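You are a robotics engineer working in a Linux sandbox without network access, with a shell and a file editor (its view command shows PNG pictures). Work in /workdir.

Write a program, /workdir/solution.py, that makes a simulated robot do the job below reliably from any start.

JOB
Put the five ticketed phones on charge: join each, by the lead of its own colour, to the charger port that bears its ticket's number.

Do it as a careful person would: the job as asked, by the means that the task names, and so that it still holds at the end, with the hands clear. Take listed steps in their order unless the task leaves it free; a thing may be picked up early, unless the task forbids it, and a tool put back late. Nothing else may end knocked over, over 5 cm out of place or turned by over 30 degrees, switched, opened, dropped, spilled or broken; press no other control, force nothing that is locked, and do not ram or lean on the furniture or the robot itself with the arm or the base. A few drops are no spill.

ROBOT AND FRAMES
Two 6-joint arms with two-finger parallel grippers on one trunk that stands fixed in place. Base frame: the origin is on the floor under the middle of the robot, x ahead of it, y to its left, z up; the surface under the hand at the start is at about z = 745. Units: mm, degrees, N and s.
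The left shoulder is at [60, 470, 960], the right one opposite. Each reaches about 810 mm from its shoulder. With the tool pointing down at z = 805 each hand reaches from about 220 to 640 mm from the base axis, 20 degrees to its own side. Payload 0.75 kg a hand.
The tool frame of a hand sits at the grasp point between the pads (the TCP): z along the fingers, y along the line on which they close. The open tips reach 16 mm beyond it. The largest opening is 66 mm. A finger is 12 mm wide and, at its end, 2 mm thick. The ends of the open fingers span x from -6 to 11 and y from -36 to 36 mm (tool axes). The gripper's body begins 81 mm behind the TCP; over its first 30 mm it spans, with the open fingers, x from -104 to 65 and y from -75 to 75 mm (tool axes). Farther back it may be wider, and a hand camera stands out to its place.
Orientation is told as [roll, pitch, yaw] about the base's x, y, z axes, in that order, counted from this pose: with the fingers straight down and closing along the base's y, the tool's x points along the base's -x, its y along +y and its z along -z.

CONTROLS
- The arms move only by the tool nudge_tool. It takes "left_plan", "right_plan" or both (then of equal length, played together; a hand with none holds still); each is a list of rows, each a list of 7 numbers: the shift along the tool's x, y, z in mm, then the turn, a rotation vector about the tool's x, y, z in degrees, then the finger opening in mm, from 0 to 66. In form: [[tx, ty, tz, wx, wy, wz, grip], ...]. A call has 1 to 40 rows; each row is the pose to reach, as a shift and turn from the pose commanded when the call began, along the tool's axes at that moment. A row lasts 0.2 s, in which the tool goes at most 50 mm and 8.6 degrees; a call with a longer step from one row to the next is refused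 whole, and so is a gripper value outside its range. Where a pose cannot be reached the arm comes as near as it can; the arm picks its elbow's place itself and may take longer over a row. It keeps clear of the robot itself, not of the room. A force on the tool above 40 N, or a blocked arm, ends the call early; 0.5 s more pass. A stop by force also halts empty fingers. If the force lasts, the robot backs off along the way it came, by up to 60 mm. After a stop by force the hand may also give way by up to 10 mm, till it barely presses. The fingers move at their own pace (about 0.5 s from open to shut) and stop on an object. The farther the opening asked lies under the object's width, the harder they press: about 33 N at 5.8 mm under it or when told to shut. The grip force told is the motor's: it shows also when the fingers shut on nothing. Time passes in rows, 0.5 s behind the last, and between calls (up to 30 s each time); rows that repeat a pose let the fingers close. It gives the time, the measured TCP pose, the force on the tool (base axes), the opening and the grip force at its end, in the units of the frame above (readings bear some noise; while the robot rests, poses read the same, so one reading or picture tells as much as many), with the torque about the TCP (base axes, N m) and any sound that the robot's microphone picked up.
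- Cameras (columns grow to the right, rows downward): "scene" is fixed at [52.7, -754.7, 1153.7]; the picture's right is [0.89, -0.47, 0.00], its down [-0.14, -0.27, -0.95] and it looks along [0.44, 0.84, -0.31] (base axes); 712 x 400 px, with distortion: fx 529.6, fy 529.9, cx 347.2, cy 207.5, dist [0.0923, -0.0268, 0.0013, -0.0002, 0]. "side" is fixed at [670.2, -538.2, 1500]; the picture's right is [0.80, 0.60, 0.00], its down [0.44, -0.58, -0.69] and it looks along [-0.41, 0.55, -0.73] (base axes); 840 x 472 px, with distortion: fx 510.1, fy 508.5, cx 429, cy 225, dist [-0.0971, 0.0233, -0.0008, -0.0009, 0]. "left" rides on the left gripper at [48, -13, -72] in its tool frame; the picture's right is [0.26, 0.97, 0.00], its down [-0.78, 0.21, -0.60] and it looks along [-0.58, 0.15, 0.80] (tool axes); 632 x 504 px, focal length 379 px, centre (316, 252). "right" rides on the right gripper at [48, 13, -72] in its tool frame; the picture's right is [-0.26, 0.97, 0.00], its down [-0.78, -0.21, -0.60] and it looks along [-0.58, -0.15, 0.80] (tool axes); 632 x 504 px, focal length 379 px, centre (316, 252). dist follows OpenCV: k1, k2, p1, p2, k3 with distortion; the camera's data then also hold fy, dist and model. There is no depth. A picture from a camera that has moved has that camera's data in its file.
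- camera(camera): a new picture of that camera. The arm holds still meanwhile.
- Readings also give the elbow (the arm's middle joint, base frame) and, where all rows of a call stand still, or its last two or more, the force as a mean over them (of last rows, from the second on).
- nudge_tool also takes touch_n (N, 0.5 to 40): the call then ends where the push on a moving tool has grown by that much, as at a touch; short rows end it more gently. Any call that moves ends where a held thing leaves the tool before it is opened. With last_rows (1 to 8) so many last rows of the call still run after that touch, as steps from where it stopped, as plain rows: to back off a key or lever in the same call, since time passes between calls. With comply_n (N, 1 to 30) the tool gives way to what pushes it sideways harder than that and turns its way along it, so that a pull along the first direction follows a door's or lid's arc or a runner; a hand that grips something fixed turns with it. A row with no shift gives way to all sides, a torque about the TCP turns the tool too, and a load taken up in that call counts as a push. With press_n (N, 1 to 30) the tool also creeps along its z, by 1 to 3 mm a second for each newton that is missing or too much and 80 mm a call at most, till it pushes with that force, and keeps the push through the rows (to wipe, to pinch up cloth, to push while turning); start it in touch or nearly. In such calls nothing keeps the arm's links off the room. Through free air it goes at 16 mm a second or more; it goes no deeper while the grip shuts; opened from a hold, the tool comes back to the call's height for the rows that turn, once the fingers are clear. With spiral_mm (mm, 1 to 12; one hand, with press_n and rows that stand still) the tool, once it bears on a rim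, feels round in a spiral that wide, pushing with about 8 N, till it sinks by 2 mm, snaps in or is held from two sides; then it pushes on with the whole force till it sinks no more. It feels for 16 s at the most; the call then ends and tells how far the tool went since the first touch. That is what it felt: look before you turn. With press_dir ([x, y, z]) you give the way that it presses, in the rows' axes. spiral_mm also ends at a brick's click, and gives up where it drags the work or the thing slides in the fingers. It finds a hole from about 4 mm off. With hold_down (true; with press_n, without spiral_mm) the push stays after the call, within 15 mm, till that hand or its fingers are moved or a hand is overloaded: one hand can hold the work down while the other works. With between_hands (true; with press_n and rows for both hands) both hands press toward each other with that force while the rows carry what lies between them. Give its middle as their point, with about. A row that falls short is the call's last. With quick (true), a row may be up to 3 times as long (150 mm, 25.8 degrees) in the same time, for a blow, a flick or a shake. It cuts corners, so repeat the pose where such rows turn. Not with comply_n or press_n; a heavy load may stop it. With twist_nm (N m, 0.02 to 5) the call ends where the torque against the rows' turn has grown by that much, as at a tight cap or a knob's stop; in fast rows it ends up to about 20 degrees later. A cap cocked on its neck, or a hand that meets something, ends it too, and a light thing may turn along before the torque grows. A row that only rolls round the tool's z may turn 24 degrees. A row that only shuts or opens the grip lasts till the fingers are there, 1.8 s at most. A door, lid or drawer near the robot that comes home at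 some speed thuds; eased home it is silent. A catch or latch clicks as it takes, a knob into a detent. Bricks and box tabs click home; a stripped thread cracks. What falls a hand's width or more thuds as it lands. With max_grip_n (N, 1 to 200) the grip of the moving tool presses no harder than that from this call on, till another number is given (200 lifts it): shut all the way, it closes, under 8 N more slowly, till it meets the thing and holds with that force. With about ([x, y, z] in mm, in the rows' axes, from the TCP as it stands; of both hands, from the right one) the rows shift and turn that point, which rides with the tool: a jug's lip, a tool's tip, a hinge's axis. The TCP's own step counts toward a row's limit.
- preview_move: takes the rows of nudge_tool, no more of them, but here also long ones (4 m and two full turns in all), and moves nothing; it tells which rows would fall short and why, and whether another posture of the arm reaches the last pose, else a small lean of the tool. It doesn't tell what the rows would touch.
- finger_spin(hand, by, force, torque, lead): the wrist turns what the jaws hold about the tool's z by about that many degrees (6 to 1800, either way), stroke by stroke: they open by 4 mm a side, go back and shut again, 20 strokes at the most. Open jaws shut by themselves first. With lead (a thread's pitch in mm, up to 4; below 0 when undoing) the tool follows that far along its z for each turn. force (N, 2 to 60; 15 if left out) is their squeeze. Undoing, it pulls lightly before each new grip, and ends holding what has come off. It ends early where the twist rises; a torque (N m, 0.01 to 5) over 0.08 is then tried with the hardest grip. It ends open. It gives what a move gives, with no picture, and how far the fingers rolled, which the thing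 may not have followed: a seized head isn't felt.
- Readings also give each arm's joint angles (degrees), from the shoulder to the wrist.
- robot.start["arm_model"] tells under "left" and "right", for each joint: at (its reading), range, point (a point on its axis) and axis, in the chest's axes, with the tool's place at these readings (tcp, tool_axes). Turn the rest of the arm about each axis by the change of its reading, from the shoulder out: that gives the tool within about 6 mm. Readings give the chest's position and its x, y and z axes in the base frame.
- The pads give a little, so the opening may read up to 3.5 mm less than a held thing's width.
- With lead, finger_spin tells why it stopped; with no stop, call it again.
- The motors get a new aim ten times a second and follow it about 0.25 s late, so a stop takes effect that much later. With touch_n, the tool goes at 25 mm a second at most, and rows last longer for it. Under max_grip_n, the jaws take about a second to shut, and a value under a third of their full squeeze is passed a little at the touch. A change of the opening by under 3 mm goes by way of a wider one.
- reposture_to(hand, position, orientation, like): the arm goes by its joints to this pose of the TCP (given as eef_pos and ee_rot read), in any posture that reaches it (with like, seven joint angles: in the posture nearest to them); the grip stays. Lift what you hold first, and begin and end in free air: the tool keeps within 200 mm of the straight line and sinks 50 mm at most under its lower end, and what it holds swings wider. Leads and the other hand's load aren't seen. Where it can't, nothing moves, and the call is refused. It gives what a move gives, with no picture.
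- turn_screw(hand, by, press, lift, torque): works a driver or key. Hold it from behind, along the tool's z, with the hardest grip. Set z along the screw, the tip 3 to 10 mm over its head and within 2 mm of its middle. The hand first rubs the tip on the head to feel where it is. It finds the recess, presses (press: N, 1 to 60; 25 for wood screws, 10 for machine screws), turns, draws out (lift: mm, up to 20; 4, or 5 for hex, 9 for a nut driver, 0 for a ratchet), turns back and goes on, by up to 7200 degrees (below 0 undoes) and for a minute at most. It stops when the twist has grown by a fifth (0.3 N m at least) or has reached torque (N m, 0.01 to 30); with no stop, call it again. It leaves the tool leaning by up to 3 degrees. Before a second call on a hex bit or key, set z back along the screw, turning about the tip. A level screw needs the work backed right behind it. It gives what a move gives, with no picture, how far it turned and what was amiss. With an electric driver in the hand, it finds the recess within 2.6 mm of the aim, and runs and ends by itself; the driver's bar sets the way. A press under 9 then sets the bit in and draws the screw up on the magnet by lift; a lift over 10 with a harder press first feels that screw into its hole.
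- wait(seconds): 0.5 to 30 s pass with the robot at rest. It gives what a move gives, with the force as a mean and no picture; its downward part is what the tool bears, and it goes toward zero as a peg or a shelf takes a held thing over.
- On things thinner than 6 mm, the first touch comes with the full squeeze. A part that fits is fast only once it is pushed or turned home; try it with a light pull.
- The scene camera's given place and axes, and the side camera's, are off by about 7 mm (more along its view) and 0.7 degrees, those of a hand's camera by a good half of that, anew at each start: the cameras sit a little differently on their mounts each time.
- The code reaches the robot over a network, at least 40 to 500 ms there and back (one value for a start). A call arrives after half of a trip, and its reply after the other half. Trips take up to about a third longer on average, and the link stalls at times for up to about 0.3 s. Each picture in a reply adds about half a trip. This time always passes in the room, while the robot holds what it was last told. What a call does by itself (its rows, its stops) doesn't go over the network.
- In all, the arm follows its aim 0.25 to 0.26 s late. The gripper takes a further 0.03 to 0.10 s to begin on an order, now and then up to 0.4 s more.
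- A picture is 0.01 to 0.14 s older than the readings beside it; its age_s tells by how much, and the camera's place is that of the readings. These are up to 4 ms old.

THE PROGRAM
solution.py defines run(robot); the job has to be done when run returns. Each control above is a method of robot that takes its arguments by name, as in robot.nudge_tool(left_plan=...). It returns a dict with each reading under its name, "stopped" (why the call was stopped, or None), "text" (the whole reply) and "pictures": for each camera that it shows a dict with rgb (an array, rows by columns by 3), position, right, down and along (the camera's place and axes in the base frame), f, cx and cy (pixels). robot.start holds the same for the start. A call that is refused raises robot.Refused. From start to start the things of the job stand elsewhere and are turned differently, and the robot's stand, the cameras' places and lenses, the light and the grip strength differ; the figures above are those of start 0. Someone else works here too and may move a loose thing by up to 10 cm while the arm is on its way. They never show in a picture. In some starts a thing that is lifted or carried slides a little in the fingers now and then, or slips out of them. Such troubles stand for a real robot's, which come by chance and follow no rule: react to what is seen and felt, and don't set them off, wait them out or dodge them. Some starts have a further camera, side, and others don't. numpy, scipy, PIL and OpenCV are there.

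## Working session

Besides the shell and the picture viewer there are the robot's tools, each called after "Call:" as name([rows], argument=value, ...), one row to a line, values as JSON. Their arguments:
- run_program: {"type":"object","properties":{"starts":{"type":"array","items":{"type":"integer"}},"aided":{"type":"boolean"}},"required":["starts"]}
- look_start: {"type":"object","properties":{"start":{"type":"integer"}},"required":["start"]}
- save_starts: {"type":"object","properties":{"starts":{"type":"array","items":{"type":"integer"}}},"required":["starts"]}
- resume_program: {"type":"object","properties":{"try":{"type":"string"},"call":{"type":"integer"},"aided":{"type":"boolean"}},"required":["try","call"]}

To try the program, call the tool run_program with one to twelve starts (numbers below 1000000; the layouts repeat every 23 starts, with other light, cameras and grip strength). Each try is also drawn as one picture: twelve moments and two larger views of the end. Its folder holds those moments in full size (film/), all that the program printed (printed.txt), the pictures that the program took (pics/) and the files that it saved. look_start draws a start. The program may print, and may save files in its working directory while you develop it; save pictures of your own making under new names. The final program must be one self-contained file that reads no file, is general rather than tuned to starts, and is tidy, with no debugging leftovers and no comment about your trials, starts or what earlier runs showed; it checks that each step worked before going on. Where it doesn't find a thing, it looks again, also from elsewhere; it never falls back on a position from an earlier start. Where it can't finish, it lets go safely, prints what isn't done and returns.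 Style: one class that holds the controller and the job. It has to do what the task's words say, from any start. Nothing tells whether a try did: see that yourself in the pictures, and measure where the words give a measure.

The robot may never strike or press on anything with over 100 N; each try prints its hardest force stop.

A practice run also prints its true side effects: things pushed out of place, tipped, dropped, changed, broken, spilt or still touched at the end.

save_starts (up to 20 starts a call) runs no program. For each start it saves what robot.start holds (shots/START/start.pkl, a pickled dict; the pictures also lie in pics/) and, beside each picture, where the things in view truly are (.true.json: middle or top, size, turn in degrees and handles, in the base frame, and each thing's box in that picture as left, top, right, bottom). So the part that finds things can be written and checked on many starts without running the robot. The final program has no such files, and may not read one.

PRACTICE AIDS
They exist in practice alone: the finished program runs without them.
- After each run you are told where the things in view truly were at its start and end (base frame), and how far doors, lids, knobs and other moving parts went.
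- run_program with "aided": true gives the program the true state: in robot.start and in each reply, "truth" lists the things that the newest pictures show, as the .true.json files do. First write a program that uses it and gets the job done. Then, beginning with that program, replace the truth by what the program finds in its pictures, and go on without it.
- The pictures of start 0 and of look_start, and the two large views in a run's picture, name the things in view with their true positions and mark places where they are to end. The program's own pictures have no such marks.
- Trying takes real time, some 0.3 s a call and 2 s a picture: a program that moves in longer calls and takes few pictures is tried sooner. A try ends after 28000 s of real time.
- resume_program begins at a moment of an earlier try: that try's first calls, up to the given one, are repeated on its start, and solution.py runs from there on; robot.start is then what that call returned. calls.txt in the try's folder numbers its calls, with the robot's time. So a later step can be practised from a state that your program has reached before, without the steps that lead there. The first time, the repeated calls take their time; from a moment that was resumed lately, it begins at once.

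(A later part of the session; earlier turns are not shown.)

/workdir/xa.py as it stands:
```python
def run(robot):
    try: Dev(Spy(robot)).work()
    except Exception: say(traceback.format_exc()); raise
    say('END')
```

```bash
cd /workdir && ls && wc -l src/*.py dev.py xa.py && cat mk.sh && cat src/a_head.py
```

```text
__pycache__
ba0.py
ba1.py
ba2.py
base.py
bl0.py
col0.py
dev.py
err0.py
fing0.py
fit0.py
fr0.py
fr1.py
fr2.py
fr3.py
fr4.py
k0.py
kin.py
mk.sh
off.py
pics
runs
shots
solution.py
src
start0
t1.py
t2.py
t3.py
t4.py
t5.py
t6.py
t7.py
tmp
tools.py
vis.py
x1.py
x2.py
x3.py
xa.py
  276 src/a_head.py
  203 src/b_arm.py
  153 src/c_sight.py
  154 src/d_things.py
  334 src/e_job.py
   74 dev.py
    4 xa.py
 1198 total
#!/bin/bash
cd /workdir && cat src/[a-y]_*.py dev.py "$1" > solution.py && python -m py_compile solution.py
"""Joins each ticketed phone, by the lead of its colour, to the charger port of its number.

Lengths are in mm. Places are told in the rack's frame: its origin lies on the table under the
middle of the charger's front, x points into the ports, y to the left and z up. A plug's frame
lies where its nose leaves its body, with x along the nose. Poses are 4 x 4 matrices.
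"""
import functools
import itertools
from types import SimpleNamespace

import cv2
import numpy as np
from scipy.optimize import linear_sum_assignment
from scipy.spatial.transform import Rotation

DEG = np.pi / 180

# The rack: five phone bays beside a charger with five ports.
BAYS = (-310, -220, -130, 130, 220)
PORTS = (-62, -31, 0, 31, 62)
HOLE_HEIGHT = 40.0
CHARGER = ((1, -80, 0), (108, 80, 67))

# The plugs: the body's length, width and height, and the nose's.
PLUGS = {
    "large": SimpleNamespace(body=(25.7, 16.9, 8.6), nose=(9.0, 12.0, 4.5)),
    "small": SimpleNamespace(body=(23.8, 12.1, 7.7), nose=(6.3, 8.3, 2.5)),
}
PLUG_ROUNDING = 1.2
SLEEVE = 3.3
GRAZING = 0.12  # a face seen at a flatter angle mirrors the room and loses its colour

# The arms: the joints that move, how far each hangs off its command, and how much of it friction swallows.
JOINTS = [0, 1, 3, 4, 5, 6]
SAG = np.array([0.0, -1.35, -0.45, -0.2, 0.0, 0.1]) * DEG
FRICTION = np.array([0.32, 0.83, 0.5, 0, 0, 0]) * DEG
SMALLEST_STEP = 0.02 * DEG
FINGERTIP = np.array([[9.3, 0, 16.4], [-0.4, 0, 16.4]])
FINGER_HULL = np.r_[FINGERTIP, FINGERTIP + (0, 2, 0), [[22.7, 30.5, -50], [-28.2, 7.6, -60]]]

# What is estimated for each arm, and how far each part may lie off at first.
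OFFSETS, MOUNT, RACK, SLACK = slice(0, 6), slice(6, 12), slice(12, 16), slice(16, 22)
SLACK_SPREAD = np.array([0.25 * DEG] * 3 + [0.8] * 3)
FIRST_SPREAD = np.r_[[2.5 * DEG] * 6, [0.3 * DEG] * 3, [3.5] * 3, 25, 90, 5, 1.5 * DEG, SLACK_SPREAD]

# Picture channels in which edges are sought, and the classes of a picture's pixels.
LOW, HIGH, WARMTH, CHROMA, TINT = range(5)
DARK, GREY, WOOD, PAINT, OTHER = range(5)

# The map of the table has one cell per mm; a cell holds the number of a lead or one of these.
MAP_CORNER, MAP_SHAPE = np.array([-430, -600]), (428, 1120)
FREE, UNSEEN = 5, 6

TRAVEL_HEIGHT = 105.0
SLACK_SPAN = 330.0  # the two ends of a lead may lie this far apart without one dragging the other
MOST_SETBACKS = 6


def frame(turn=(0, 0, 0), shift=(0, 0, 0)):
    """The pose of a rotation vector (radians) and a shift."""
    pose = np.eye(4)
    pose[:3, :3] = cv2.Rodrigues(np.array(turn, float))[0]
    pose[:3, 3] = shift
    return pose


def twist(pose):
    """A pose's rotation vector and shift, in one row."""
    return np.r_[Rotation.from_matrix(pose[:3, :3]).as_rotvec(), pose[:3, 3]]


def nudged(pose, change):
    return pose @ frame(change[:3], change[3:])


def shifted(pose, shift):
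    return frame(shift=shift) @ pose


def raised(pose):
    return shifted(pose, (0, 0, max(0, TRAVEL_HEIGHT - pose[2, 3])))


def inverse(pose):
    return np.linalg.inv(pose)


def carry(pose, points):
    return np.asarray(points, float) @ pose[:3, :3].T + pose[:3, 3]


def hand_pose(place, roll=0.0, pitch=0.0, yaw=0.0):
    """A tool pose, with the angles (degrees) counted from the fingers pointing straight down."""
    pose = frame(shift=place)
    pose[:3, :3] = Rotation.from_euler("xyz", [roll, pitch, yaw], degrees=True).as_matrix() * [-1, 1, -1]
    return pose


def heading(pose):
    return np.arctan2(pose[1, 0], pose[0, 0])


def unit(vectors):
    return vectors / (np.linalg.norm(vectors, axis=-1, keepdims=True) + 1e-9)


def project(view, camera, points):
    local = (points - camera[:3, 3]) @ camera[:3, :3]
    return local[..., :2] / np.maximum(local[..., 2:], 1.0) * view.focal + view.centre


def sample(image, pixels, outside=0):
    """The image's values at a two-dimensional array of pixels."""
    way = cv2.INTER_NEAREST if image.dtype == np.uint8 else cv2.INTER_LINEAR
    return cv2.remap(image, np.clip(pixels, -9, 9999).astype(np.float32), None, way, borderValue=outside)


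def blocked(eye, points, low, high):
    """Which points a box hides from the eye."""
    rays = points - eye
    rays[np.abs(rays) < 1e-6] = 1e-6
    near, far = (np.array(low) - eye) / rays, (np.array(high) - eye) / rays
    enter, leave = np.minimum(near, far).max(1), np.maximum(near, far).min(1)
    return (enter < leave) & (enter < 0.999) & (leave > 0)


def slope(function, at, steps):
    """A function's value and its derivatives."""
    value = function(at)
    return value, np.array([(function(at + step) - value) / step.sum() for step in np.diag(steps)]).T


def edges_of(segments):
    """Points along straight edges.

    A segment is: its two ends, the side on which the channel's value is higher, the normal of the
    face that must be in sight, the channel, the number of points and the radius of its rounding.
    """
    rows = []
    for start, end, higher, face, channel, count, radius in segments:
        start, span = np.array(start, float), np.subtract(end, start)
        rows += [(start + span * (k + 0.5) / count, unit(span), higher, face, channel, radius) for k in range(count)]
    names = ("point", "tangent", "higher", "face", "channel", "radius")
    return SimpleNamespace(**{name: np.array(column) for name, column in zip(names, zip(*rows))})


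def rack_edges(eye, taken):
    """The rack's sharp edges as seen from the eye, without the holes in which a plug sits."""
    front, up, segments = (-1, 0, 0), (0, 0, 1), []

    def rectangle(middle, first, second, face, sign, channel, counts):
        middle, first, second = np.array([middle, first, second], float)
        for (along, across), count in zip(((first, second), (second, first)), counts):
            for side in (middle - across, middle + across):
                higher = sign * unit(side - middle)
                segments.append((side - 0.7 * along, side + 0.7 * along, higher, face, channel, count, 0))

    for y in set(PORTS) - taken:
        rectangle((0, y, HOLE_HEIGHT), (0, 6.74, 0), (0, 0, 2.94), front, 1, LOW, (4, 2))
    for y in set(BAYS) - taken:
        rectangle((0, y, HOLE_HEIGHT), (0, 4.64, 0), (0, 0, 1.64), front, 1, HIGH, (4, 2))
    for y in BAYS:
        rectangle((41.4, y, 47), (0, 21.22, 0), (23.33, 0, 0), up, -1, LOW, (5, 5))
    for y, side in itertools.product(BAYS, (-1, 1)):
        segments.append(((4.16, y + side * 10, 36.97), (4.16, y + side * 30, 36.97), (1, 0, 1), front, CHROMA, 4, 2.9))
        if y + side * 90 in BAYS:
            gap = y + side * 42.32
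            segments.append(((4.54, gap, 17), (4.54, gap, 31), (0, -side, 0), front, HIGH, 3, 0))
    for side in (-1, 1):
        if eye[1] * side < 78:
            y = side * 79.93
            segments.append(((3.2, y, 19), (3.2, y, 45), (0, -side, 0), front, LOW, 5, 3.1))
            segments.append(((10, y, 66.85), (100, y, 66.85), (0, -side, 0), up, LOW, 6, 3.1))
    segments.append(((3.06, -76, 15.7), (3.06, 76, 15.7), (1, 0, 1), front, LOW, 16, 3.1))
    segments.append(((106.9, -76, 66.85), (106.9, 76, 66.85), (-1, 0, -1), up, LOW, 8, 3.1))
    segments.append(((0.67, -350, 0.48), (0.67, 260, 0.48), (1, 0, 1), front, WARMTH, 60, 0))
    edges = edges_of(segments)
    edges.shown = (np.sum(unit(eye - edges.point) * edges.face, 1) > 0.15) & ~blocked(eye, edges.point, *CHARGER)
    return edges


def rack_patches():
    """Points on the rack's faces, and the class of colour that each shows."""
    patches = []
    for y in BAYS:
        patches += [(x, y + side, 47, PAINT) for x in (8, 75, 95) for side in (-25, 0, 25)]
        patches += [(x, y + side, 47, PAINT) for x in (22, 40, 58) for side in (-29, 29)]
        patches += [(x, y + side, 47, GREY) for x in (22, 40, 58) for side in (-17, 17)]
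        for z, kind in ((40, PAINT), (27, WOOD), (15, WOOD)):
            patches += [(0, y + side, z, kind) for side in (-25, -12, 12, 25)]
    for y in np.linspace(-77, 77, 11):
        patches += [(1, y, 18, GREY), (1, y, 29, GREY), (100, y, 68, GREY), (45, y, 68, GREY)]
    for y in PORTS:
        patches += [(0, y + side, 40, DARK if abs(side) < 5 else GREY) for side in (-11, -4, 0, 4, 11)]
    for y in np.linspace(-340, 250, 40):
        patches += [(-1, y, 5, WOOD), (-7, y, 0, GREY)]
    patches = np.array(patches)
    return patches[:, :3], patches[:, 3].astype(int)


def finger_edges(width):
    """The outline of the open fingers, in the tool's frame."""
    segments = []
    for side in (-1, 1):
        for start, end, higher, count in (((7.8, 0.03, 16.49), (1.2, -0.1, 16.2), (0, -1, 0.3), 8),
                                          ((-2.72, 0.54, 10), (-17.28, 4.59, -30), (-1, -1, 0), 16),
                                          ((10.15, 3.89, 12), (15.05, 14.35, -12.3), (1, 0.3, 0.8), 16)):
            start, end = np.add([start, end], (0, width / 2, 0)) * (1, side, 1)
            segments.append((start, end, np.multiply(higher, (1, side, 1)), (0, 0, 0), HIGH, count, 0))
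    edges = edges_of(segments)
    edges.shown = np.ones(len(edges.point), bool)
    return edges


def plug_edges(eye, size, in_hand=None):
    """The outline of a plug's coloured body as seen from the eye, in the plug's frame."""
    length, nose = size.body[0], np.array(size.nose)
    middle, half = np.array([-length / 2, 0, 0]), np.array(size.body) / 2 - PLUG_ROUNDING
    segments = []
    for along, first, second in ((0, 1, 2), (1, 2, 0), (2, 0, 1)):
        span = np.eye(3)[along] * half[along]
        for signs in itertools.product((-1, 1), repeat=2):
            out = np.zeros(3)
            out[[first, second]] = signs
            corner = middle + out * half
            facing = unit(eye - corner) * out - GRAZING
            if facing[first] * facing[second] < 0:
                segments.append((corner - span, corner + span, -out, out, TINT, int(half[along] * 1.2), PLUG_ROUNDING))
    edges = edges_of(segments)
    rim = edges.point + unit(edges.face) * PLUG_ROUNDING
    edges.shown = ~blocked(eye, rim, nose * (0, -0.55, -0.55), nose * (1, 0.55, 0.55))
    beyond = rim + unit(rim - eye) * 30
    edges.shown &= ~blocked(eye, beyond, (-length - 30, -SLEEVE, -SLEEVE), (-length, SLEEVE, SLEEVE))
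    if in_hand is not None:
        for side in (-1, 1):
            inner, outer = side * (size.body[1] / 2 + 0.1), side * 30
            edges.shown &= ~blocked(carry(in_hand, eye), carry(in_hand, rim), (-6, inner, -60), (12, outer, 17))
    return edges


def plug_stencil(size):
    """Points just inside and outside a lying plug, their outward directions, and weights for its colour there."""
    half_length, half_width = size.body[0] / 2, size.body[1] / 2
    along, across = np.linspace(2 - half_length, half_length - 2, 7), np.linspace(2 - half_width, half_width - 2, 4)
    groups = (([(x, side * (half_width - 1.8), 0, side) for x in along for side in (-1, 1)], 0.2),
              ([(side * (half_length - 1.8), y, side, 0) for y in across for side in (-1, 1)], 0.12),
              ([(x, 0, 0, 0) for x in along], 0.1),
              ([(x, side * (half_width + 1.8), 0, side) for x in along for side in (-1, 1)], -0.2),
              ([(half_length + x, y, 1, 0) for x in (1.8, 4, 7) for y in (-3, -1, 1, 3)], -0.18),
              ([(-half_length - x, side * 5.5, -1, 0) for x in (2, 5) for side in (-1, 1)], -0.08),
              ([(-half_length - x, 0, -1, 0) for x in (2, 4, 7, 10)], 0.12))
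    rows = np.array([(*row, weight / len(group)) for group, weight in groups for row in group])
    return rows[:, :2], rows[:, 2:4], rows[:, 4]


def cells(points):
    """Points on the table as pixels of its map."""
    return (np.asarray(points)[..., :2] - MAP_CORNER)[..., ::-1]


def middle_of(plug_pose):
    return carry(plug_pose, (-12, 0, 0))


def seat_of(plug, gap=None):
    """A plug's pose in its hole, or with the tip of its nose that far before it."""
    return frame(shift=(0 if gap is None else -gap - plug.size.nose[0], plug.hole, HOLE_HEIGHT))


def grip_on(size, lean, behind, reverse=False):
    """The tool's pose in a lying plug's frame, with the pads that far behind the nose and the tips off the table."""
    pose = hand_pose((0, 0, 0), pitch=lean, yaw=180 * reverse)
    pose[2, 3] = 2.0 - size.body[2] / 2 - carry(pose, FINGERTIP)[:, 2].min()
    pad = carry(pose, (4, 0, 0))
    pose[0, 3] = -behind - pad[0] - pose[0, 2] * (1.5 - pad[2]) / pose[2, 2]
    return pose
```

```bash
cd /workdir && cat src/b_arm.py
```

```text
class ChargingJob:
    """The controller of both arms, their sight, and the job."""

    def __init__(self, robot):
        self.robot = robot
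        self.arms = [self.new_arm("left", 1), self.new_arm("right", -1)]
        self.random = np.random.default_rng(0)
        self.leads, self.plugs = [], []
        self.table = np.full(MAP_SHAPE, UNSEEN, np.uint8)

    # ------------------------------------------------------------------ the arms

    def new_arm(self, name, side):
        start = self.robot.start
        model, chest = start["arm_model"][name], frame(shift=start["chest position"])
        chest[:3, :3] = Rotation.from_matrix(np.transpose(start["chest axes"])).as_matrix()
        home = frame(shift=model["tcp"])
        home[:3, :3] = Rotation.from_matrix(np.transpose(model["tool_axes"])).as_matrix()
        state = np.zeros(len(FIRST_SPREAD))
        state[RACK] = 525, 80, 745, 0
        arm = SimpleNamespace(
            name=name, side=side, home=chest @ home, rest=np.array(model["at"])[JOINTS] * DEG,
            axes=unit(np.array(model["axis"])[JOINTS]) @ chest[:3, :3].T,
            pivots=carry(chest, np.array(model["point"])[JOINTS]), limits=np.array(model["range"])[JOINTS].T * DEG,
            state=state, covariance=np.diag(FIRST_SPREAD ** 2), white=None, held=None, grip=66.0,
            parked=False, located=False)
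        arm.mount = inverse(arm.home) @ self.camera_reading(start["pictures"][name])
        arm.joints = arm.last_seen = arm.rest
        self.take_readings(arm, start)
        arm.command = arm.joints + self.softness(arm, arm.joints)[0]
        return arm

    @staticmethod
    def camera_reading(picture):
        pose = frame(shift=picture["position"])
        pose[:3, :3] = Rotation.from_matrix(np.transpose([picture[k] for k in ("right", "down", "along")])).as_matrix()
        return pose

    @staticmethod
    def forward(arm, joints):
        """The tool's pose in the base frame, and how it turns and shifts with each joint."""
        pose, axes, pivots = np.eye(4), [], []
        for axis, pivot, angle in zip(arm.axes, arm.pivots, joints - arm.rest):
            axes.append(pose[:3, :3] @ axis)
            pivots.append(carry(pose, pivot))
            turn = frame(axis * angle)
            turn[:3, 3] = pivot - turn[:3, :3] @ pivot
            pose = pose @ turn
        pose = pose @ arm.home
        return pose, np.c_[axes, np.cross(axes, pose[:3, 3] - pivots)].T

    def backward(self, arm, goal, joints):
        """The joint angles near the given ones that put the tool at a pose in the base frame, and the miss."""
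        weights = np.array([200, 200, 200, 1, 1, 1])
        for _ in range(40):
            pose, jacobian = self.forward(arm, joints)
            miss = np.r_[twist(goal @ inverse(pose))[:3], goal[:3, 3] - pose[:3, 3]] * weights
            if np.abs(miss).max() < 0.01:
                break
            jacobian = jacobian * weights[:, None]
            step = np.linalg.solve(jacobian.T @ jacobian + 20 * np.eye(6), jacobian.T @ miss)
            joints = joints + step / max(1, np.abs(step).max() / 0.3)
        return joints, np.linalg.norm(miss)

    def take_readings(self, arm, reply):
        reading = hand_pose(reply[arm.name + "_eef_pos"], *reply[arm.name + "_ee_rot"])
        arm.joints = self.backward(arm, reading, np.array(reply[arm.name + "_joint angles"])[JOINTS] * DEG)[0]
        arm.width = reply[arm.name + "_gripper_width"]
        arm.force = np.array(reply[arm.name + "_wrist_force"])

    def tool(self, arm, state=None):
        """Where the tool truly is."""
        state = arm.state if state is None else state
        rack = frame((0, 0, state[RACK][3]), state[RACK][:3])
        return nudged(inverse(rack) @ self.forward(arm, arm.joints + state[OFFSETS])[0], state[SLACK])

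    def mount(self, arm, state=None):
        """Where the camera truly sits on the tool."""
        return nudged(arm.mount, (arm.state if state is None else state)[MOUNT])

    def camera(self, arm, state=None):
        return self.tool(arm, state) @ self.mount(arm, state)

    def joints_for(self, arm, pose, near):
        """The joint readings at which the tool truly has a pose, or None if it is out of reach."""
        rack, offsets = frame((0, 0, arm.state[RACK][3]), arm.state[RACK][:3]), arm.state[OFFSETS]
        goal = rack @ pose @ inverse(nudged(np.eye(4), arm.state[SLACK]))
        joints, miss = self.backward(arm, goal, near + offsets)
        joints = joints - offsets
        inside = np.all((joints > arm.limits[0] + 1.5 * DEG) & (joints < arm.limits[1] - 1.5 * DEG))
        return joints if miss < 0.5 and inside else None

    def route(self, arm, goals, stride, start=None):
        """Joint readings along straight lines through the goals, or None if they leave the arm's reach."""
        here, joints = start or (self.tool(arm), arm.joints)
        path = []
        for goal in goals:
            change = twist(inverse(here) @ goal)
            count = int(max(np.linalg.norm(change[3:]) / stride, np.linalg.norm(change[:3]) / (6 * DEG))) + 1
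            for part in np.arange(1, count + 1) / count:
                joints = self.joints_for(arm, nudged(here, change * part), joints)
                if joints is None:
                    return None
                path.append(joints)
            here = goal
        return path

    def softness(self, arm, joints):
        """The sag and the friction of each joint; the shoulder's grow with the arm's reach."""
        wrist, load = carry(self.forward(arm, joints)[0], (0, 0, -200)), np.ones(6)
        load[1] = np.hypot(*(wrist - arm.pivots[1])[:2]) / 500
        return SAG * load, FRICTION * load

    def move(self, arm, *goals, stride=30.0, grip=None):
        """Takes the tool along straight lines through the goals, and eases it to a halt."""
        path = self.route(arm, goals, stride)
        if path is None:
            raise RuntimeError(f"the {arm.name} hand cannot reach that far")
        if grip is not None:
            arm.grip = float(grip)
        path.insert(0, arm.joints)
        while np.abs(path[-1] - path[-2])[:3].max() > 0.5 * DEG:
            path.insert(-1, 0.45 * path[-2] + 0.55 * path[-1])
        for piece in np.array_split(path[1:], len(path) // 30 + 1):
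            self.follow(arm, piece)

    def follow(self, arm, path):
        """Runs through joint readings; each joint is sent beyond its aim by what its friction swallows."""
        before = reached = arm.joints
        play = arm.command - before - self.softness(arm, before)[0]
        commands, way, run = [arm.command], np.zeros(6), np.zeros(6)
        for aim in path:
            step = np.where(np.abs(aim - reached) > SMALLEST_STEP, aim - reached, 0)
            run = np.where(step * way < 0, 0, run) + np.abs(step)
            reached, way = reached + step, np.where(step != 0, np.sign(step), way)
            sag, friction = self.softness(arm, aim)
            beyond = np.maximum(friction - 0.08 * DEG, way * play) * (FRICTION > 0)
            commands.append(np.where(way != 0, reached + sag + way * beyond, arm.command))
        poses = [self.forward(arm, command)[0] for command in commands]
        rows = []
        for last, pose in zip(poses, poses[1:]):
            change = twist(inverse(last) @ pose)
            count = int(max(np.linalg.norm(change[3:]) / 49, np.linalg.norm(change[:3]) / (8.4 * DEG))) + 1
            for part in np.arange(1, count + 1) / count:
                row = twist(inverse(poses[0]) @ nudged(last, change * part))
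                rows.append([*row[3:].tolist(), *(row[:3] / DEG).tolist(), arm.grip])
        self.nudge(arm, (rows + rows[-1:])[-40:])
        sag, friction = self.softness(arm, arm.joints)
        went = arm.joints - before
        play = np.clip(commands[-1] - arm.joints - sag, -friction - 0.4 * DEG, friction + 0.4 * DEG)
        sliding = (run > 0.5 * DEG) | (went * way > 0.1 * DEG)
        arm.command = arm.joints + sag + np.where(sliding & (FRICTION > 0), way * friction, play)

    def trim(self, arm, point, place):
        """A small step of the three large joints that takes a point, which rides with the tool, to a place."""
        at, shift = slope(lambda state: carry(self.tool(arm, state), point), arm.state, FIRST_SPREAD * 1e-3)
        step = np.linalg.solve(shift[:, :3], place - at)
        self.follow(arm, [arm.joints + np.r_[step / max(1, np.abs(step).max() / (3 * DEG)), 0, 0, 0]])

    def nudge(self, arm, rows, **options):
        reply = self.robot.nudge_tool(**{arm.name + "_plan": rows}, **options)
        for each in self.arms:
            self.take_readings(each, reply)
        if options or reply["stopped"]:
            arm.command = arm.joints + self.softness(arm, arm.joints)[0]
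        if reply["stopped"] and not options:
            raise RuntimeError(f"the {arm.name} hand was stopped: {reply['stopped']}")
        return reply

    def set_grip(self, arm, width):
        arm.grip = float(width)
        self.nudge(arm, [[0, 0, 0, 0, 0, 0, arm.grip]] * 2)

    # ------------------------------------------------------------------ getting about

    def from_base(self, arm, place, **angles):
        return hand_pose(np.subtract(place, arm.state[RACK][:3]), **angles)

    def ready_pose(self, arm):
        return self.from_base(arm, (360, 220 * arm.side, 900))

    def ease(self, arm, *poses):
        """How far (degrees) the wrist stays from lying straight on its way down to the poses; 0 if out of reach."""
        ready = self.ready_pose(arm)
        path = self.route(arm, (raised(poses[0]), *poses), 60, (ready, self.joints_for(arm, ready, arm.rest)))
        return 0 if path is None else max(np.min(path, 0)[4] / DEG, 0)

    def travel(self, arm, goal, grip=None):
        """Goes up, across and down to a pose, with the other hand out of the way."""
        self.park(self.arms[arm is self.arms[0]])
        arm.parked = False
        ways = [raised(self.tool(arm)), raised(goal), goal]
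        path = self.route(arm, ways, 60)
        if path is None or np.min(path, 0)[4] < 5 * DEG:
            ways.insert(1, self.ready_pose(arm))
        self.move(arm, *ways, stride=20 if arm.held else 35, grip=grip)

    def park(self, arm):
        if not arm.parked:
            self.move(arm, raised(self.tool(arm)), self.from_base(arm, (320, 370 * arm.side, 960)), stride=40)
            arm.parked = True
```

```bash
cd /workdir && cat src/c_sight.py
```

```text
    # ------------------------------------------------------------------ sight

    def new_view(self, arm, picture):
        """A picture with the table's grey made white, split into channels and classes of colour."""
        rgb = cv2.GaussianBlur(np.asarray(picture["rgb"], np.float32), (0, 0), 0.7)
        if arm.white is None:
            high, low = rgb.max(2), rgb.min(2)
            arm.white = np.median(rgb[(high > 70) & (high < 240) & (low > 0.78 * high)], 0)
        rgb /= arm.white
        hue, saturation, high = cv2.split(cv2.cvtColor(rgb, cv2.COLOR_RGB2HSV))
        chroma = saturation * high
        classes = np.full(hue.shape, OTHER, np.uint8)
        classes[(saturation < 0.15) & (high > 0.55)] = GREY
        classes[(np.abs(hue - 30) < 8) & (saturation > 0.25) & (saturation < 0.62) & (high > 0.25)] = WOOD
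        brownish = (hue > 13) & (hue < 60) & ((hue < 38) | (saturation < 0.5))
        classes[(saturation > 0.3) & (high > 0.3) & ~brownish] = PAINT
        classes[(high < 0.5) & (chroma < 0.09)] = DARK
        view = SimpleNamespace(focal=picture["f"], centre=np.array([picture["cx"], picture["cy"]]), hue=hue,
                               channels=[high - chroma, high, (rgb[..., 0] - rgb[..., 2]) * 1.5, chroma, None],
                               classes=classes, size=np.array(hue.shape[::-1]))
        view.covered = self.finger_mask(arm, view)
        return view

    def finger_mask(self, arm, view):
        """The pixels that the hand itself, or the plug in it, takes up."""
        hulls = [(FINGER_HULL + (0, arm.width / 2, 0)) * (1, side, 1) for side in (-1, 1)]
        if arm.held:
            length, width, height = arm.held.size.body
            corners = itertools.product((-length - 40, arm.held.size.nose[0]), (-width / 2, width / 2), (-height / 2, height / 2))
            hulls.append(carry(arm.held.in_hand, list(corners)))
        hulls = [np.int32(project(view, self.mount(arm), hull)) for hull in hulls]
        mask = cv2.morphologyEx(np.uint8(view.classes == DARK), cv2.MORPH_OPEN, np.ones((25, 25)))
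        mask[:max(hull[0, 1] for hull in hulls[:2]) + 15] = 0
        for hull in hulls:
            cv2.fillConvexPoly(mask, cv2.convexHull(hull), 1)
        return cv2.dilate(mask, np.ones((7, 7)))

    def look(self, arm):
        """Takes a picture, and corrects the arm's estimate by what it shows of the rack."""
        picture = self.robot.camera(camera=arm.name)["pictures"][arm.name]
        arm.joints = self.backward(arm, self.camera_reading(picture) @ inverse(arm.mount), arm.joints)[0]
        view = self.new_view(arm, picture)
        self.age_estimate(arm)
        view.rack_points = self.sight_rack(arm, view)
        view.camera = self.camera(arm)
        return view

    def age_estimate(self, arm):
        """The slack of the joints is the less known, the farther they have moved."""
        kept = np.ones(len(arm.state))
        kept[SLACK] = 0.97 * np.exp(-np.linalg.norm(arm.joints - arm.last_seen) / (70 * DEG))
        arm.state, arm.last_seen = arm.state * kept, arm.joints
        arm.covariance = arm.covariance * np.outer(kept, kept) + np.diag((1 - kept ** 2) * FIRST_SPREAD ** 2)

    @staticmethod
    def match_edges(view, camera, edges, reach, masked=True):
        """Seeks each edge point across its edge; gives the points, where they were found and the edges' normals."""
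        outward = unit(np.cross(edges.tangent, edges.point - camera[:3, 3]))
        outward *= -np.sign(np.sum(outward * edges.higher, 1, keepdims=True))
        points = edges.point + outward * edges.radius[:, None]
        pixels = project(view, camera, points)
        normals = unit(project(view, camera, points + edges.tangent) - pixels)[:, ::-1] * (-1, 1)
        normals *= np.sign(np.sum((pixels - project(view, camera, points + outward)) * normals, 1, keepdims=True))
        shown = edges.shown & np.all((pixels > 4) & (pixels < view.size - 5), 1)
        shown &= (points - camera[:3, 3]) @ camera[:3, 2] > 20
        offsets = np.arange(-reach - 1.5, reach + 1.6, 0.5)
        lines = pixels[:, None] + offsets[:, None] * normals[:, None]
        profiles = np.zeros(lines.shape[:2])
        for channel in set(edges.channel):
            profiles[edges.channel == channel] = sample(view.channels[channel], lines[edges.channel == channel])
        rise, offsets = profiles[:, 4:] - profiles[:, :-4], offsets[3:-3]
        best = np.argmax(rise[:, 1:-1] * (1 - 0.4 * (offsets / reach) ** 2), 1)
        left, peak, right = (rise[np.arange(len(rise)), best + k] for k in range(3))
        fraction = np.clip(0.5 * (left - right) / np.minimum(left - 2 * peak + right, -1e-6), -1, 1)
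        hits = pixels + (offsets[best] + 0.5 * fraction)[:, None] * normals
        if masked:
            shown &= ~sample(view.covered, hits[:, None] + np.array([[-3], [0], [3]]) * normals[:, None]).any(1)
        found = shown & (peak > 0.07) & (peak >= np.maximum(left, right))
        return points[found], hits[found], normals[found], shown.sum()

    def fit_edges(self, view, camera_at, edges_from, prior, covariance, guess, reaches, masked=True):
        """Finds the parameters at which a model's edges lie on those of the picture."""
        information, spread = np.linalg.inv(covariance), np.sqrt(np.diag(covariance))
        result = SimpleNamespace(value=prior, covariance=covariance, agreeing=0, share=0.0)
        for reach in reaches:
            camera = camera_at(guess)
            points, hits, normals, shown = self.match_edges(view, camera, edges_from(camera[:3, 3]), reach, masked)
            if len(points) < 8:
                return result
            for _ in range(2):
                misses, jacobian = slope(lambda value: np.sum((project(view, camera_at(value), points) - hits) * normals, 1),
                                         guess, spread * 1e-3)
                scale = 0.5 * reach
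                weighted = jacobian.T / (1 + (misses / scale) ** 2) ** 2 / scale ** 2
                system = weighted @ jacobian + information
                guess = guess - np.linalg.solve(system, weighted @ misses + information @ (guess - prior))
        agreeing = np.sum(np.abs(misses) < 1.2)
        return SimpleNamespace(value=guess, covariance=np.linalg.inv(system), agreeing=agreeing, share=agreeing / shown)

    def sight_fingers(self, arm):
        """Finds where the camera sits on the hand, from the outline of the open fingers."""
        view = self.new_view(arm, self.robot.start["pictures"][arm.name])
        view.channels[HIGH] = np.minimum(view.channels[HIGH], 1.0)
        edges, smooth = finger_edges(arm.width), cv2.GaussianBlur(np.minimum(view.channels[HIGH], 0.6), (0, 0), 2)
        shifts = np.array(list(itertools.product(range(-14, 15), range(-14, 15), range(-12, 13, 3))), float)
        points = edges.point - (shifts @ arm.mount[:3, :3].T)[:, None]
        across = unit(np.cross(edges.tangent, edges.point - arm.mount[:3, 3]))
        across *= np.sign(np.sum(across * edges.higher, 1, keepdims=True))
        contrast = sum(side * sample(smooth, project(view, arm.mount, points + side * across), 0.4) for side in (-1, 1))
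        guess = arm.state.copy()
        guess[MOUNT][3:] = shifts[contrast.sum(1).argmax()]
        fit = self.fit_edges(view, lambda state: self.mount(arm, state), lambda eye: edges,
                             arm.state, arm.covariance, guess, (8, 5, 3, 2, 1.5), masked=False)
        if fit.share > 0.4:
            arm.state, arm.covariance = fit.value, fit.covariance
        return fit

    def sight_rack(self, arm, view):
        """Corrects the estimate by the rack's edges; gives the number of edge points that agree with it."""
        camera = self.camera(arm)
        _, jacobian = slope(lambda state: twist(inverse(camera) @ self.camera(arm, state)), arm.state, FIRST_SPREAD * 1e-3)
        doubt = jacobian @ arm.covariance @ jacobian.T
        distance = np.hypot(camera[0, 3], camera[2, 3] - HOLE_HEIGHT)
        blur = view.focal * np.sqrt(np.trace(doubt[:3, :3]) + np.trace(doubt[3:, 3:]) / distance ** 2)
        guess, needed, taken = arm.state, 12, {plug.hole for plug in self.plugs if plug.seated}
        if blur > 15:
            guess = guess + arm.covariance @ jacobian.T @ np.linalg.solve(doubt, self.seek_rack(view, camera, doubt))
            needed = 80
        reaches = [reach for reach in (10, 7, 4, 3, 2, 2) if reach < max(4 * blur, 5)]
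        fit = self.fit_edges(view, lambda state: self.camera(arm, state), lambda eye: rack_edges(eye, taken),
                             arm.state, arm.covariance, guess, reaches)
        if fit.agreeing < needed or fit.share < 0.45:
            return 0
        arm.state, arm.covariance = fit.value, fit.covariance
        return fit.agreeing

    def seek_rack(self, view, camera, doubt):
        """The change of the camera's pose at which the rack's colours best match the picture."""
        points, kinds = rack_patches()
        local = carry(inverse(camera), points)
        scores = [cv2.GaussianBlur(np.float32((view.classes == kind) * 2.0 - 0.7) * (1 - view.covered), (0, 0), 2)
                  for kind in range(OTHER)]
        changes = self.random.multivariate_normal(np.zeros(6), doubt, 12000)
        for scatter in (0.3, 0.2, 0.12, 0.07, 0.04, 0.02, 0):
            seen = (local - changes[:, None, 3:]) @ Rotation.from_rotvec(changes[:, :3]).as_matrix()
            pixels = project(view, np.eye(4), seen)
            score = sum(sample(image, pixels[:, kinds == kind]).sum(1) for kind, image in enumerate(scores))
            score -= np.sum(changes @ np.linalg.inv(doubt) * changes, 1)
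            best = changes[np.argsort(-score)[:60]]
            spread = np.cov(best.T) * 0.2 + np.diag([0.05] * 3 + [20] * 3) ** 2 * scatter ** 2
            changes = np.r_[best, best.repeat(40, 0) + self.random.multivariate_normal(np.zeros(6), spread, 2400)]
        return best[0]
```

```bash
cd /workdir && cat src/d_things.py
```

```text
    # ------------------------------------------------------------------ tickets and plugs

    @staticmethod
    def patch(view, middle, half, shape):
        """The pixels of a level rectangle, or None if the picture does not show all of it."""
        x, y = np.meshgrid(*(np.linspace(h, -h, count) for h, count in zip(half, shape)), indexing="ij")
        pixels = project(view, view.camera, np.dstack([x, y, 0 * x]) + middle)
        hidden = sample(view.covered, pixels, 1).any()
        return None if hidden or blocked(view.camera[:3, 3], np.array([middle], float), *CHARGER)[0] else pixels

    def read_tickets(self, views):
        """Pairs each phone with the port whose label looks like its ticket's number; False if one is not seen well."""
        def clearest(middle, half, shape):
            seen = [(view, self.patch(view, middle, half, shape)) for view in views if view.rack_points]
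            seen = [(view, pixels) for view, pixels in seen if pixels is not None]
            return max(seen, key=lambda pair: np.prod(np.ptp(pair[1], axis=(0, 1))), default=None)

        tickets = [clearest((35.5, y, 47), (16, 12), (33, 25)) for y in BAYS]
        labels = [clearest((17.7, y, 70), (16.6, 13.1), (39, 31)) for y in PORTS]
        cases = [clearest((9, y, 47), (4, 15), (5, 15)) for y in BAYS]
        if any(seen is None for seen in tickets + labels + cases):
            return False
        tickets, labels = ([sample(view.channels[HIGH], pixels) for view, pixels in seen] for seen in (tickets, labels))
        likeness = np.array([[cv2.matchTemplate(label, ticket, cv2.TM_CCOEFF_NORMED).max() for label in labels]
                             for ticket in tickets])
        bays, ports = linear_sum_assignment(-likeness)
        if likeness[bays, ports].min() < 0.7:
            return False
        for number, (port, (view, pixels)) in enumerate(zip(ports, cases)):
            hues = sample(view.hue, np.round(pixels)) * DEG
            lead = SimpleNamespace(number=number, hue=np.arctan2(np.median(np.sin(hues)), np.median(np.cos(hues))))
            large, small = (SimpleNamespace(lead=lead, size=PLUGS[kind], kind=kind, hole=hole, seated=False, setbacks=0,
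                                            pose=frame(shift=(-100, hole, 0)))
                            for kind, hole in (("large", PORTS[port]), ("small", BAYS[number])))
            large.partner, small.partner = small, large
            self.leads.append(lead)
            self.plugs += [large, small]
        return True

    @staticmethod
    def tint(view, lead):
        """How strongly each pixel shows a lead's colour."""
        away = view.hue * np.float32(DEG) - np.float32(lead.hue)
        colour = view.channels[CHROMA] * (np.cos(away) - 2 * np.abs(np.sin(away)))
        return np.maximum(colour, 0) * 2 / (view.channels[HIGH] + 0.2)

    def chart(self, view):
        """Draws what a picture shows of the table into the map."""
        labels = np.full(view.hue.shape, FREE, np.uint8)
        for lead in self.leads:
            labels[self.tint(view, lead) > 0.45] = lead.number
        labels[view.covered > 0] = UNSEEN
        view.labels = labels.copy()
        for plug in self.plugs:
            if plug.seated:
                box = carry(seat_of(plug), list(itertools.product((-28, 0), (-10, 10), (-5, 5))))
                if ((box - view.camera[:3, 3]) @ view.camera[:3, 2]).min() > 20:
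                    cv2.fillConvexPoly(labels, cv2.convexHull(np.int32(project(view, view.camera, box))), UNSEEN)
        points = np.dstack([*(np.indices(MAP_SHAPE) + MAP_CORNER[:, None, None]), np.full(MAP_SHAPE, 4.0)])
        view.table = sample(labels, project(view, view.camera, points), UNSEEN)
        rays = points - view.camera[:3, 3]
        distance = np.linalg.norm(rays, axis=2)
        view.table[(distance > 450) | (-rays[..., 2] < 0.42 * distance) | (rays @ view.camera[:3, 2] < 20)] = UNSEEN
        self.table = np.where(view.table == UNSEEN, self.table, view.table)
        view.plugs = {}

    def plugs_in(self, view, lead):
        """The plugs of a lead that lie on the table in a picture: their kind, pose and how sure it is."""
        if lead.number in view.plugs:
            return view.plugs[lead.number]
        found = view.plugs[lead.number] = []
        evidence = np.float32(view.table == lead.number) - np.float32(view.table == FREE)
        bulk = cv2.GaussianBlur(np.maximum(evidence, 0), (0, 0), 4.5) - cv2.blur(np.maximum(evidence, 0), (61, 61))
        evidence = cv2.GaussianBlur(evidence, (0, 0), 0.8)
        view.channels[TINT] = self.tint(view, lead)
        for _ in range(6):
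            cell = np.unravel_index(bulk.argmax(), MAP_SHAPE)
            if bulk[cell] < 0.36:
                break
            best = max((self.fit_lying_plug(view, evidence, cell + MAP_CORNER, kind) for kind in PLUGS),
                       key=lambda fit: fit.quality)
            cv2.circle(bulk, np.int32(cell[::-1]), 11, 0, -1)
            if best.quality > 0.6:
                cv2.line(bulk, *np.int32(cells(carry(best.pose, [(-3, 0, 0), (-24, 0, 0)]))), 0, 18)
                found.append(best)
        found.sort(key=lambda fit: -fit.quality)
        found[:] = [fit for rank, fit in enumerate(found)
                    if all(np.linalg.norm(middle_of(fit.pose) - middle_of(other.pose)) > 12 for other in found[:rank])]
        return found

    def spot_plug(self, view, plug):
        """The best fit for a plug among those that lie wholly in the picture, or None."""
        def whole(fit):
            rim = carry(fit.pose, list(itertools.product((-30, -12, 4), (-9, 0, 9), (0,))))
            return np.mean(sample(view.table, cells(rim)[None], UNSEEN) == UNSEEN) < 0.3

        fits = [fit for fit in self.plugs_in(view, plug.lead) if fit.kind == plug.kind and whole(fit)]
        return max(fits, key=lambda fit: fit.quality - np.linalg.norm((fit.pose - plug.pose)[:2, 3]) / 1500, default=None)

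    def fit_lying_plug(self, view, evidence, near, kind):
        size = PLUGS[kind]
        points, outward, weights = plug_stencil(size)
        ray = np.r_[near, 4] - view.camera[:3, 3]
        smear = ray[:2] / ray[2] * (size.body[2] / 2 - 0.5)
        shifts = np.array(list(itertools.product(np.arange(-12, 12.1, 1.5), repeat=2))) + near
        turns = np.arange(0, 360, 7.5) * DEG
        turnings = np.array([frame((0, 0, turn))[:2, :2].T for turn in turns])
        turned = points @ turnings + np.sign(outward @ turnings @ smear)[..., None] * smear
        scores = sample(evidence, cells(turned[:, None] + shifts[:, None]).reshape(-1, len(points), 2)) @ weights
        turn, shift = divmod(scores.argmax(), len(shifts))
        guess = frame((0, 0, turns[turn]), (*shifts[shift], size.body[2] / 2)) @ frame(shift=(size.body[0] / 2, 0, 0))
        if scores.max() < 0.45:
            return SimpleNamespace(kind=kind, pose=guess, quality=0)
        scale = view.focal / np.linalg.norm(ray)
        reaches = np.maximum(np.array([3, 2, 1.2, 0.8, 0.6]) * scale, 2)
        fit = self.fit_edges(view, lambda change: inverse(nudged(guess, change)) @ view.camera,
                             lambda eye: plug_edges(eye, size), np.zeros(6),
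                             np.diag([3 * DEG, 3 * DEG, 10 * DEG, 4, 4, 1.5]) ** 2, np.zeros(6), reaches)
        return SimpleNamespace(kind=kind, pose=nudged(guess, fit.value), quality=(scores.max() + fit.share) / 2,
                               share=fit.share, score=scores.max(), agreeing=fit.agreeing)

    def sight_held_plug(self, arm, view):
        """Finds how the plug sits between the fingers; False if it is not seen there."""
        plug, best = arm.held, None
        view.channels[TINT] = self.tint(view, plug.lead)
        middle = frame(shift=(-12, 0, 0))
        spread = np.array([2 * DEG, 12 * DEG, 2 * DEG, 5, 0.4, 4])

        def placed(change):
            return nudged(plug.in_hand @ middle, change) @ inverse(middle)

        for pitch, along, up in itertools.product((0, -15, 15, -35, 35), (0, -5, 5), (0, -3, 3)):
            guess = np.array([0, pitch * DEG, 0, along, 0, up])
            fit = self.fit_edges(view, lambda change: inverse(placed(change)) @ self.mount(arm),
                                 lambda eye: plug_edges(eye, plug.size, placed(guess)), np.zeros(6),
                                 np.diag(spread ** 2), guess, (12, 8, 5, 3, 2), masked=False)
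            if best is None or fit.agreeing > best.agreeing:
                best = fit
            if best.share > 0.8:
                break
        if best.share < 0.5:
            return False
        plug.in_hand, plug.fit = placed(best.value), best
        return True

    def sight_seated_plug(self, view, plug):
        """How far a plug is seen to stand out of its hole, or None if it is not seen there."""
        view.channels[TINT] = self.tint(view, plug.lead)
        fit = self.fit_edges(view, lambda change: inverse(nudged(seat_of(plug), change)) @ view.camera,
                             lambda eye: plug_edges(eye, plug.size), np.zeros(6),
                             np.diag([2 * DEG, 3 * DEG, 3 * DEG, 3, 1.5, 0.5]) ** 2, np.zeros(6), (10, 7, 4, 3, 2))
        plug.fit = fit
        return -fit.value[3] if fit.share > 0.35 else None
```

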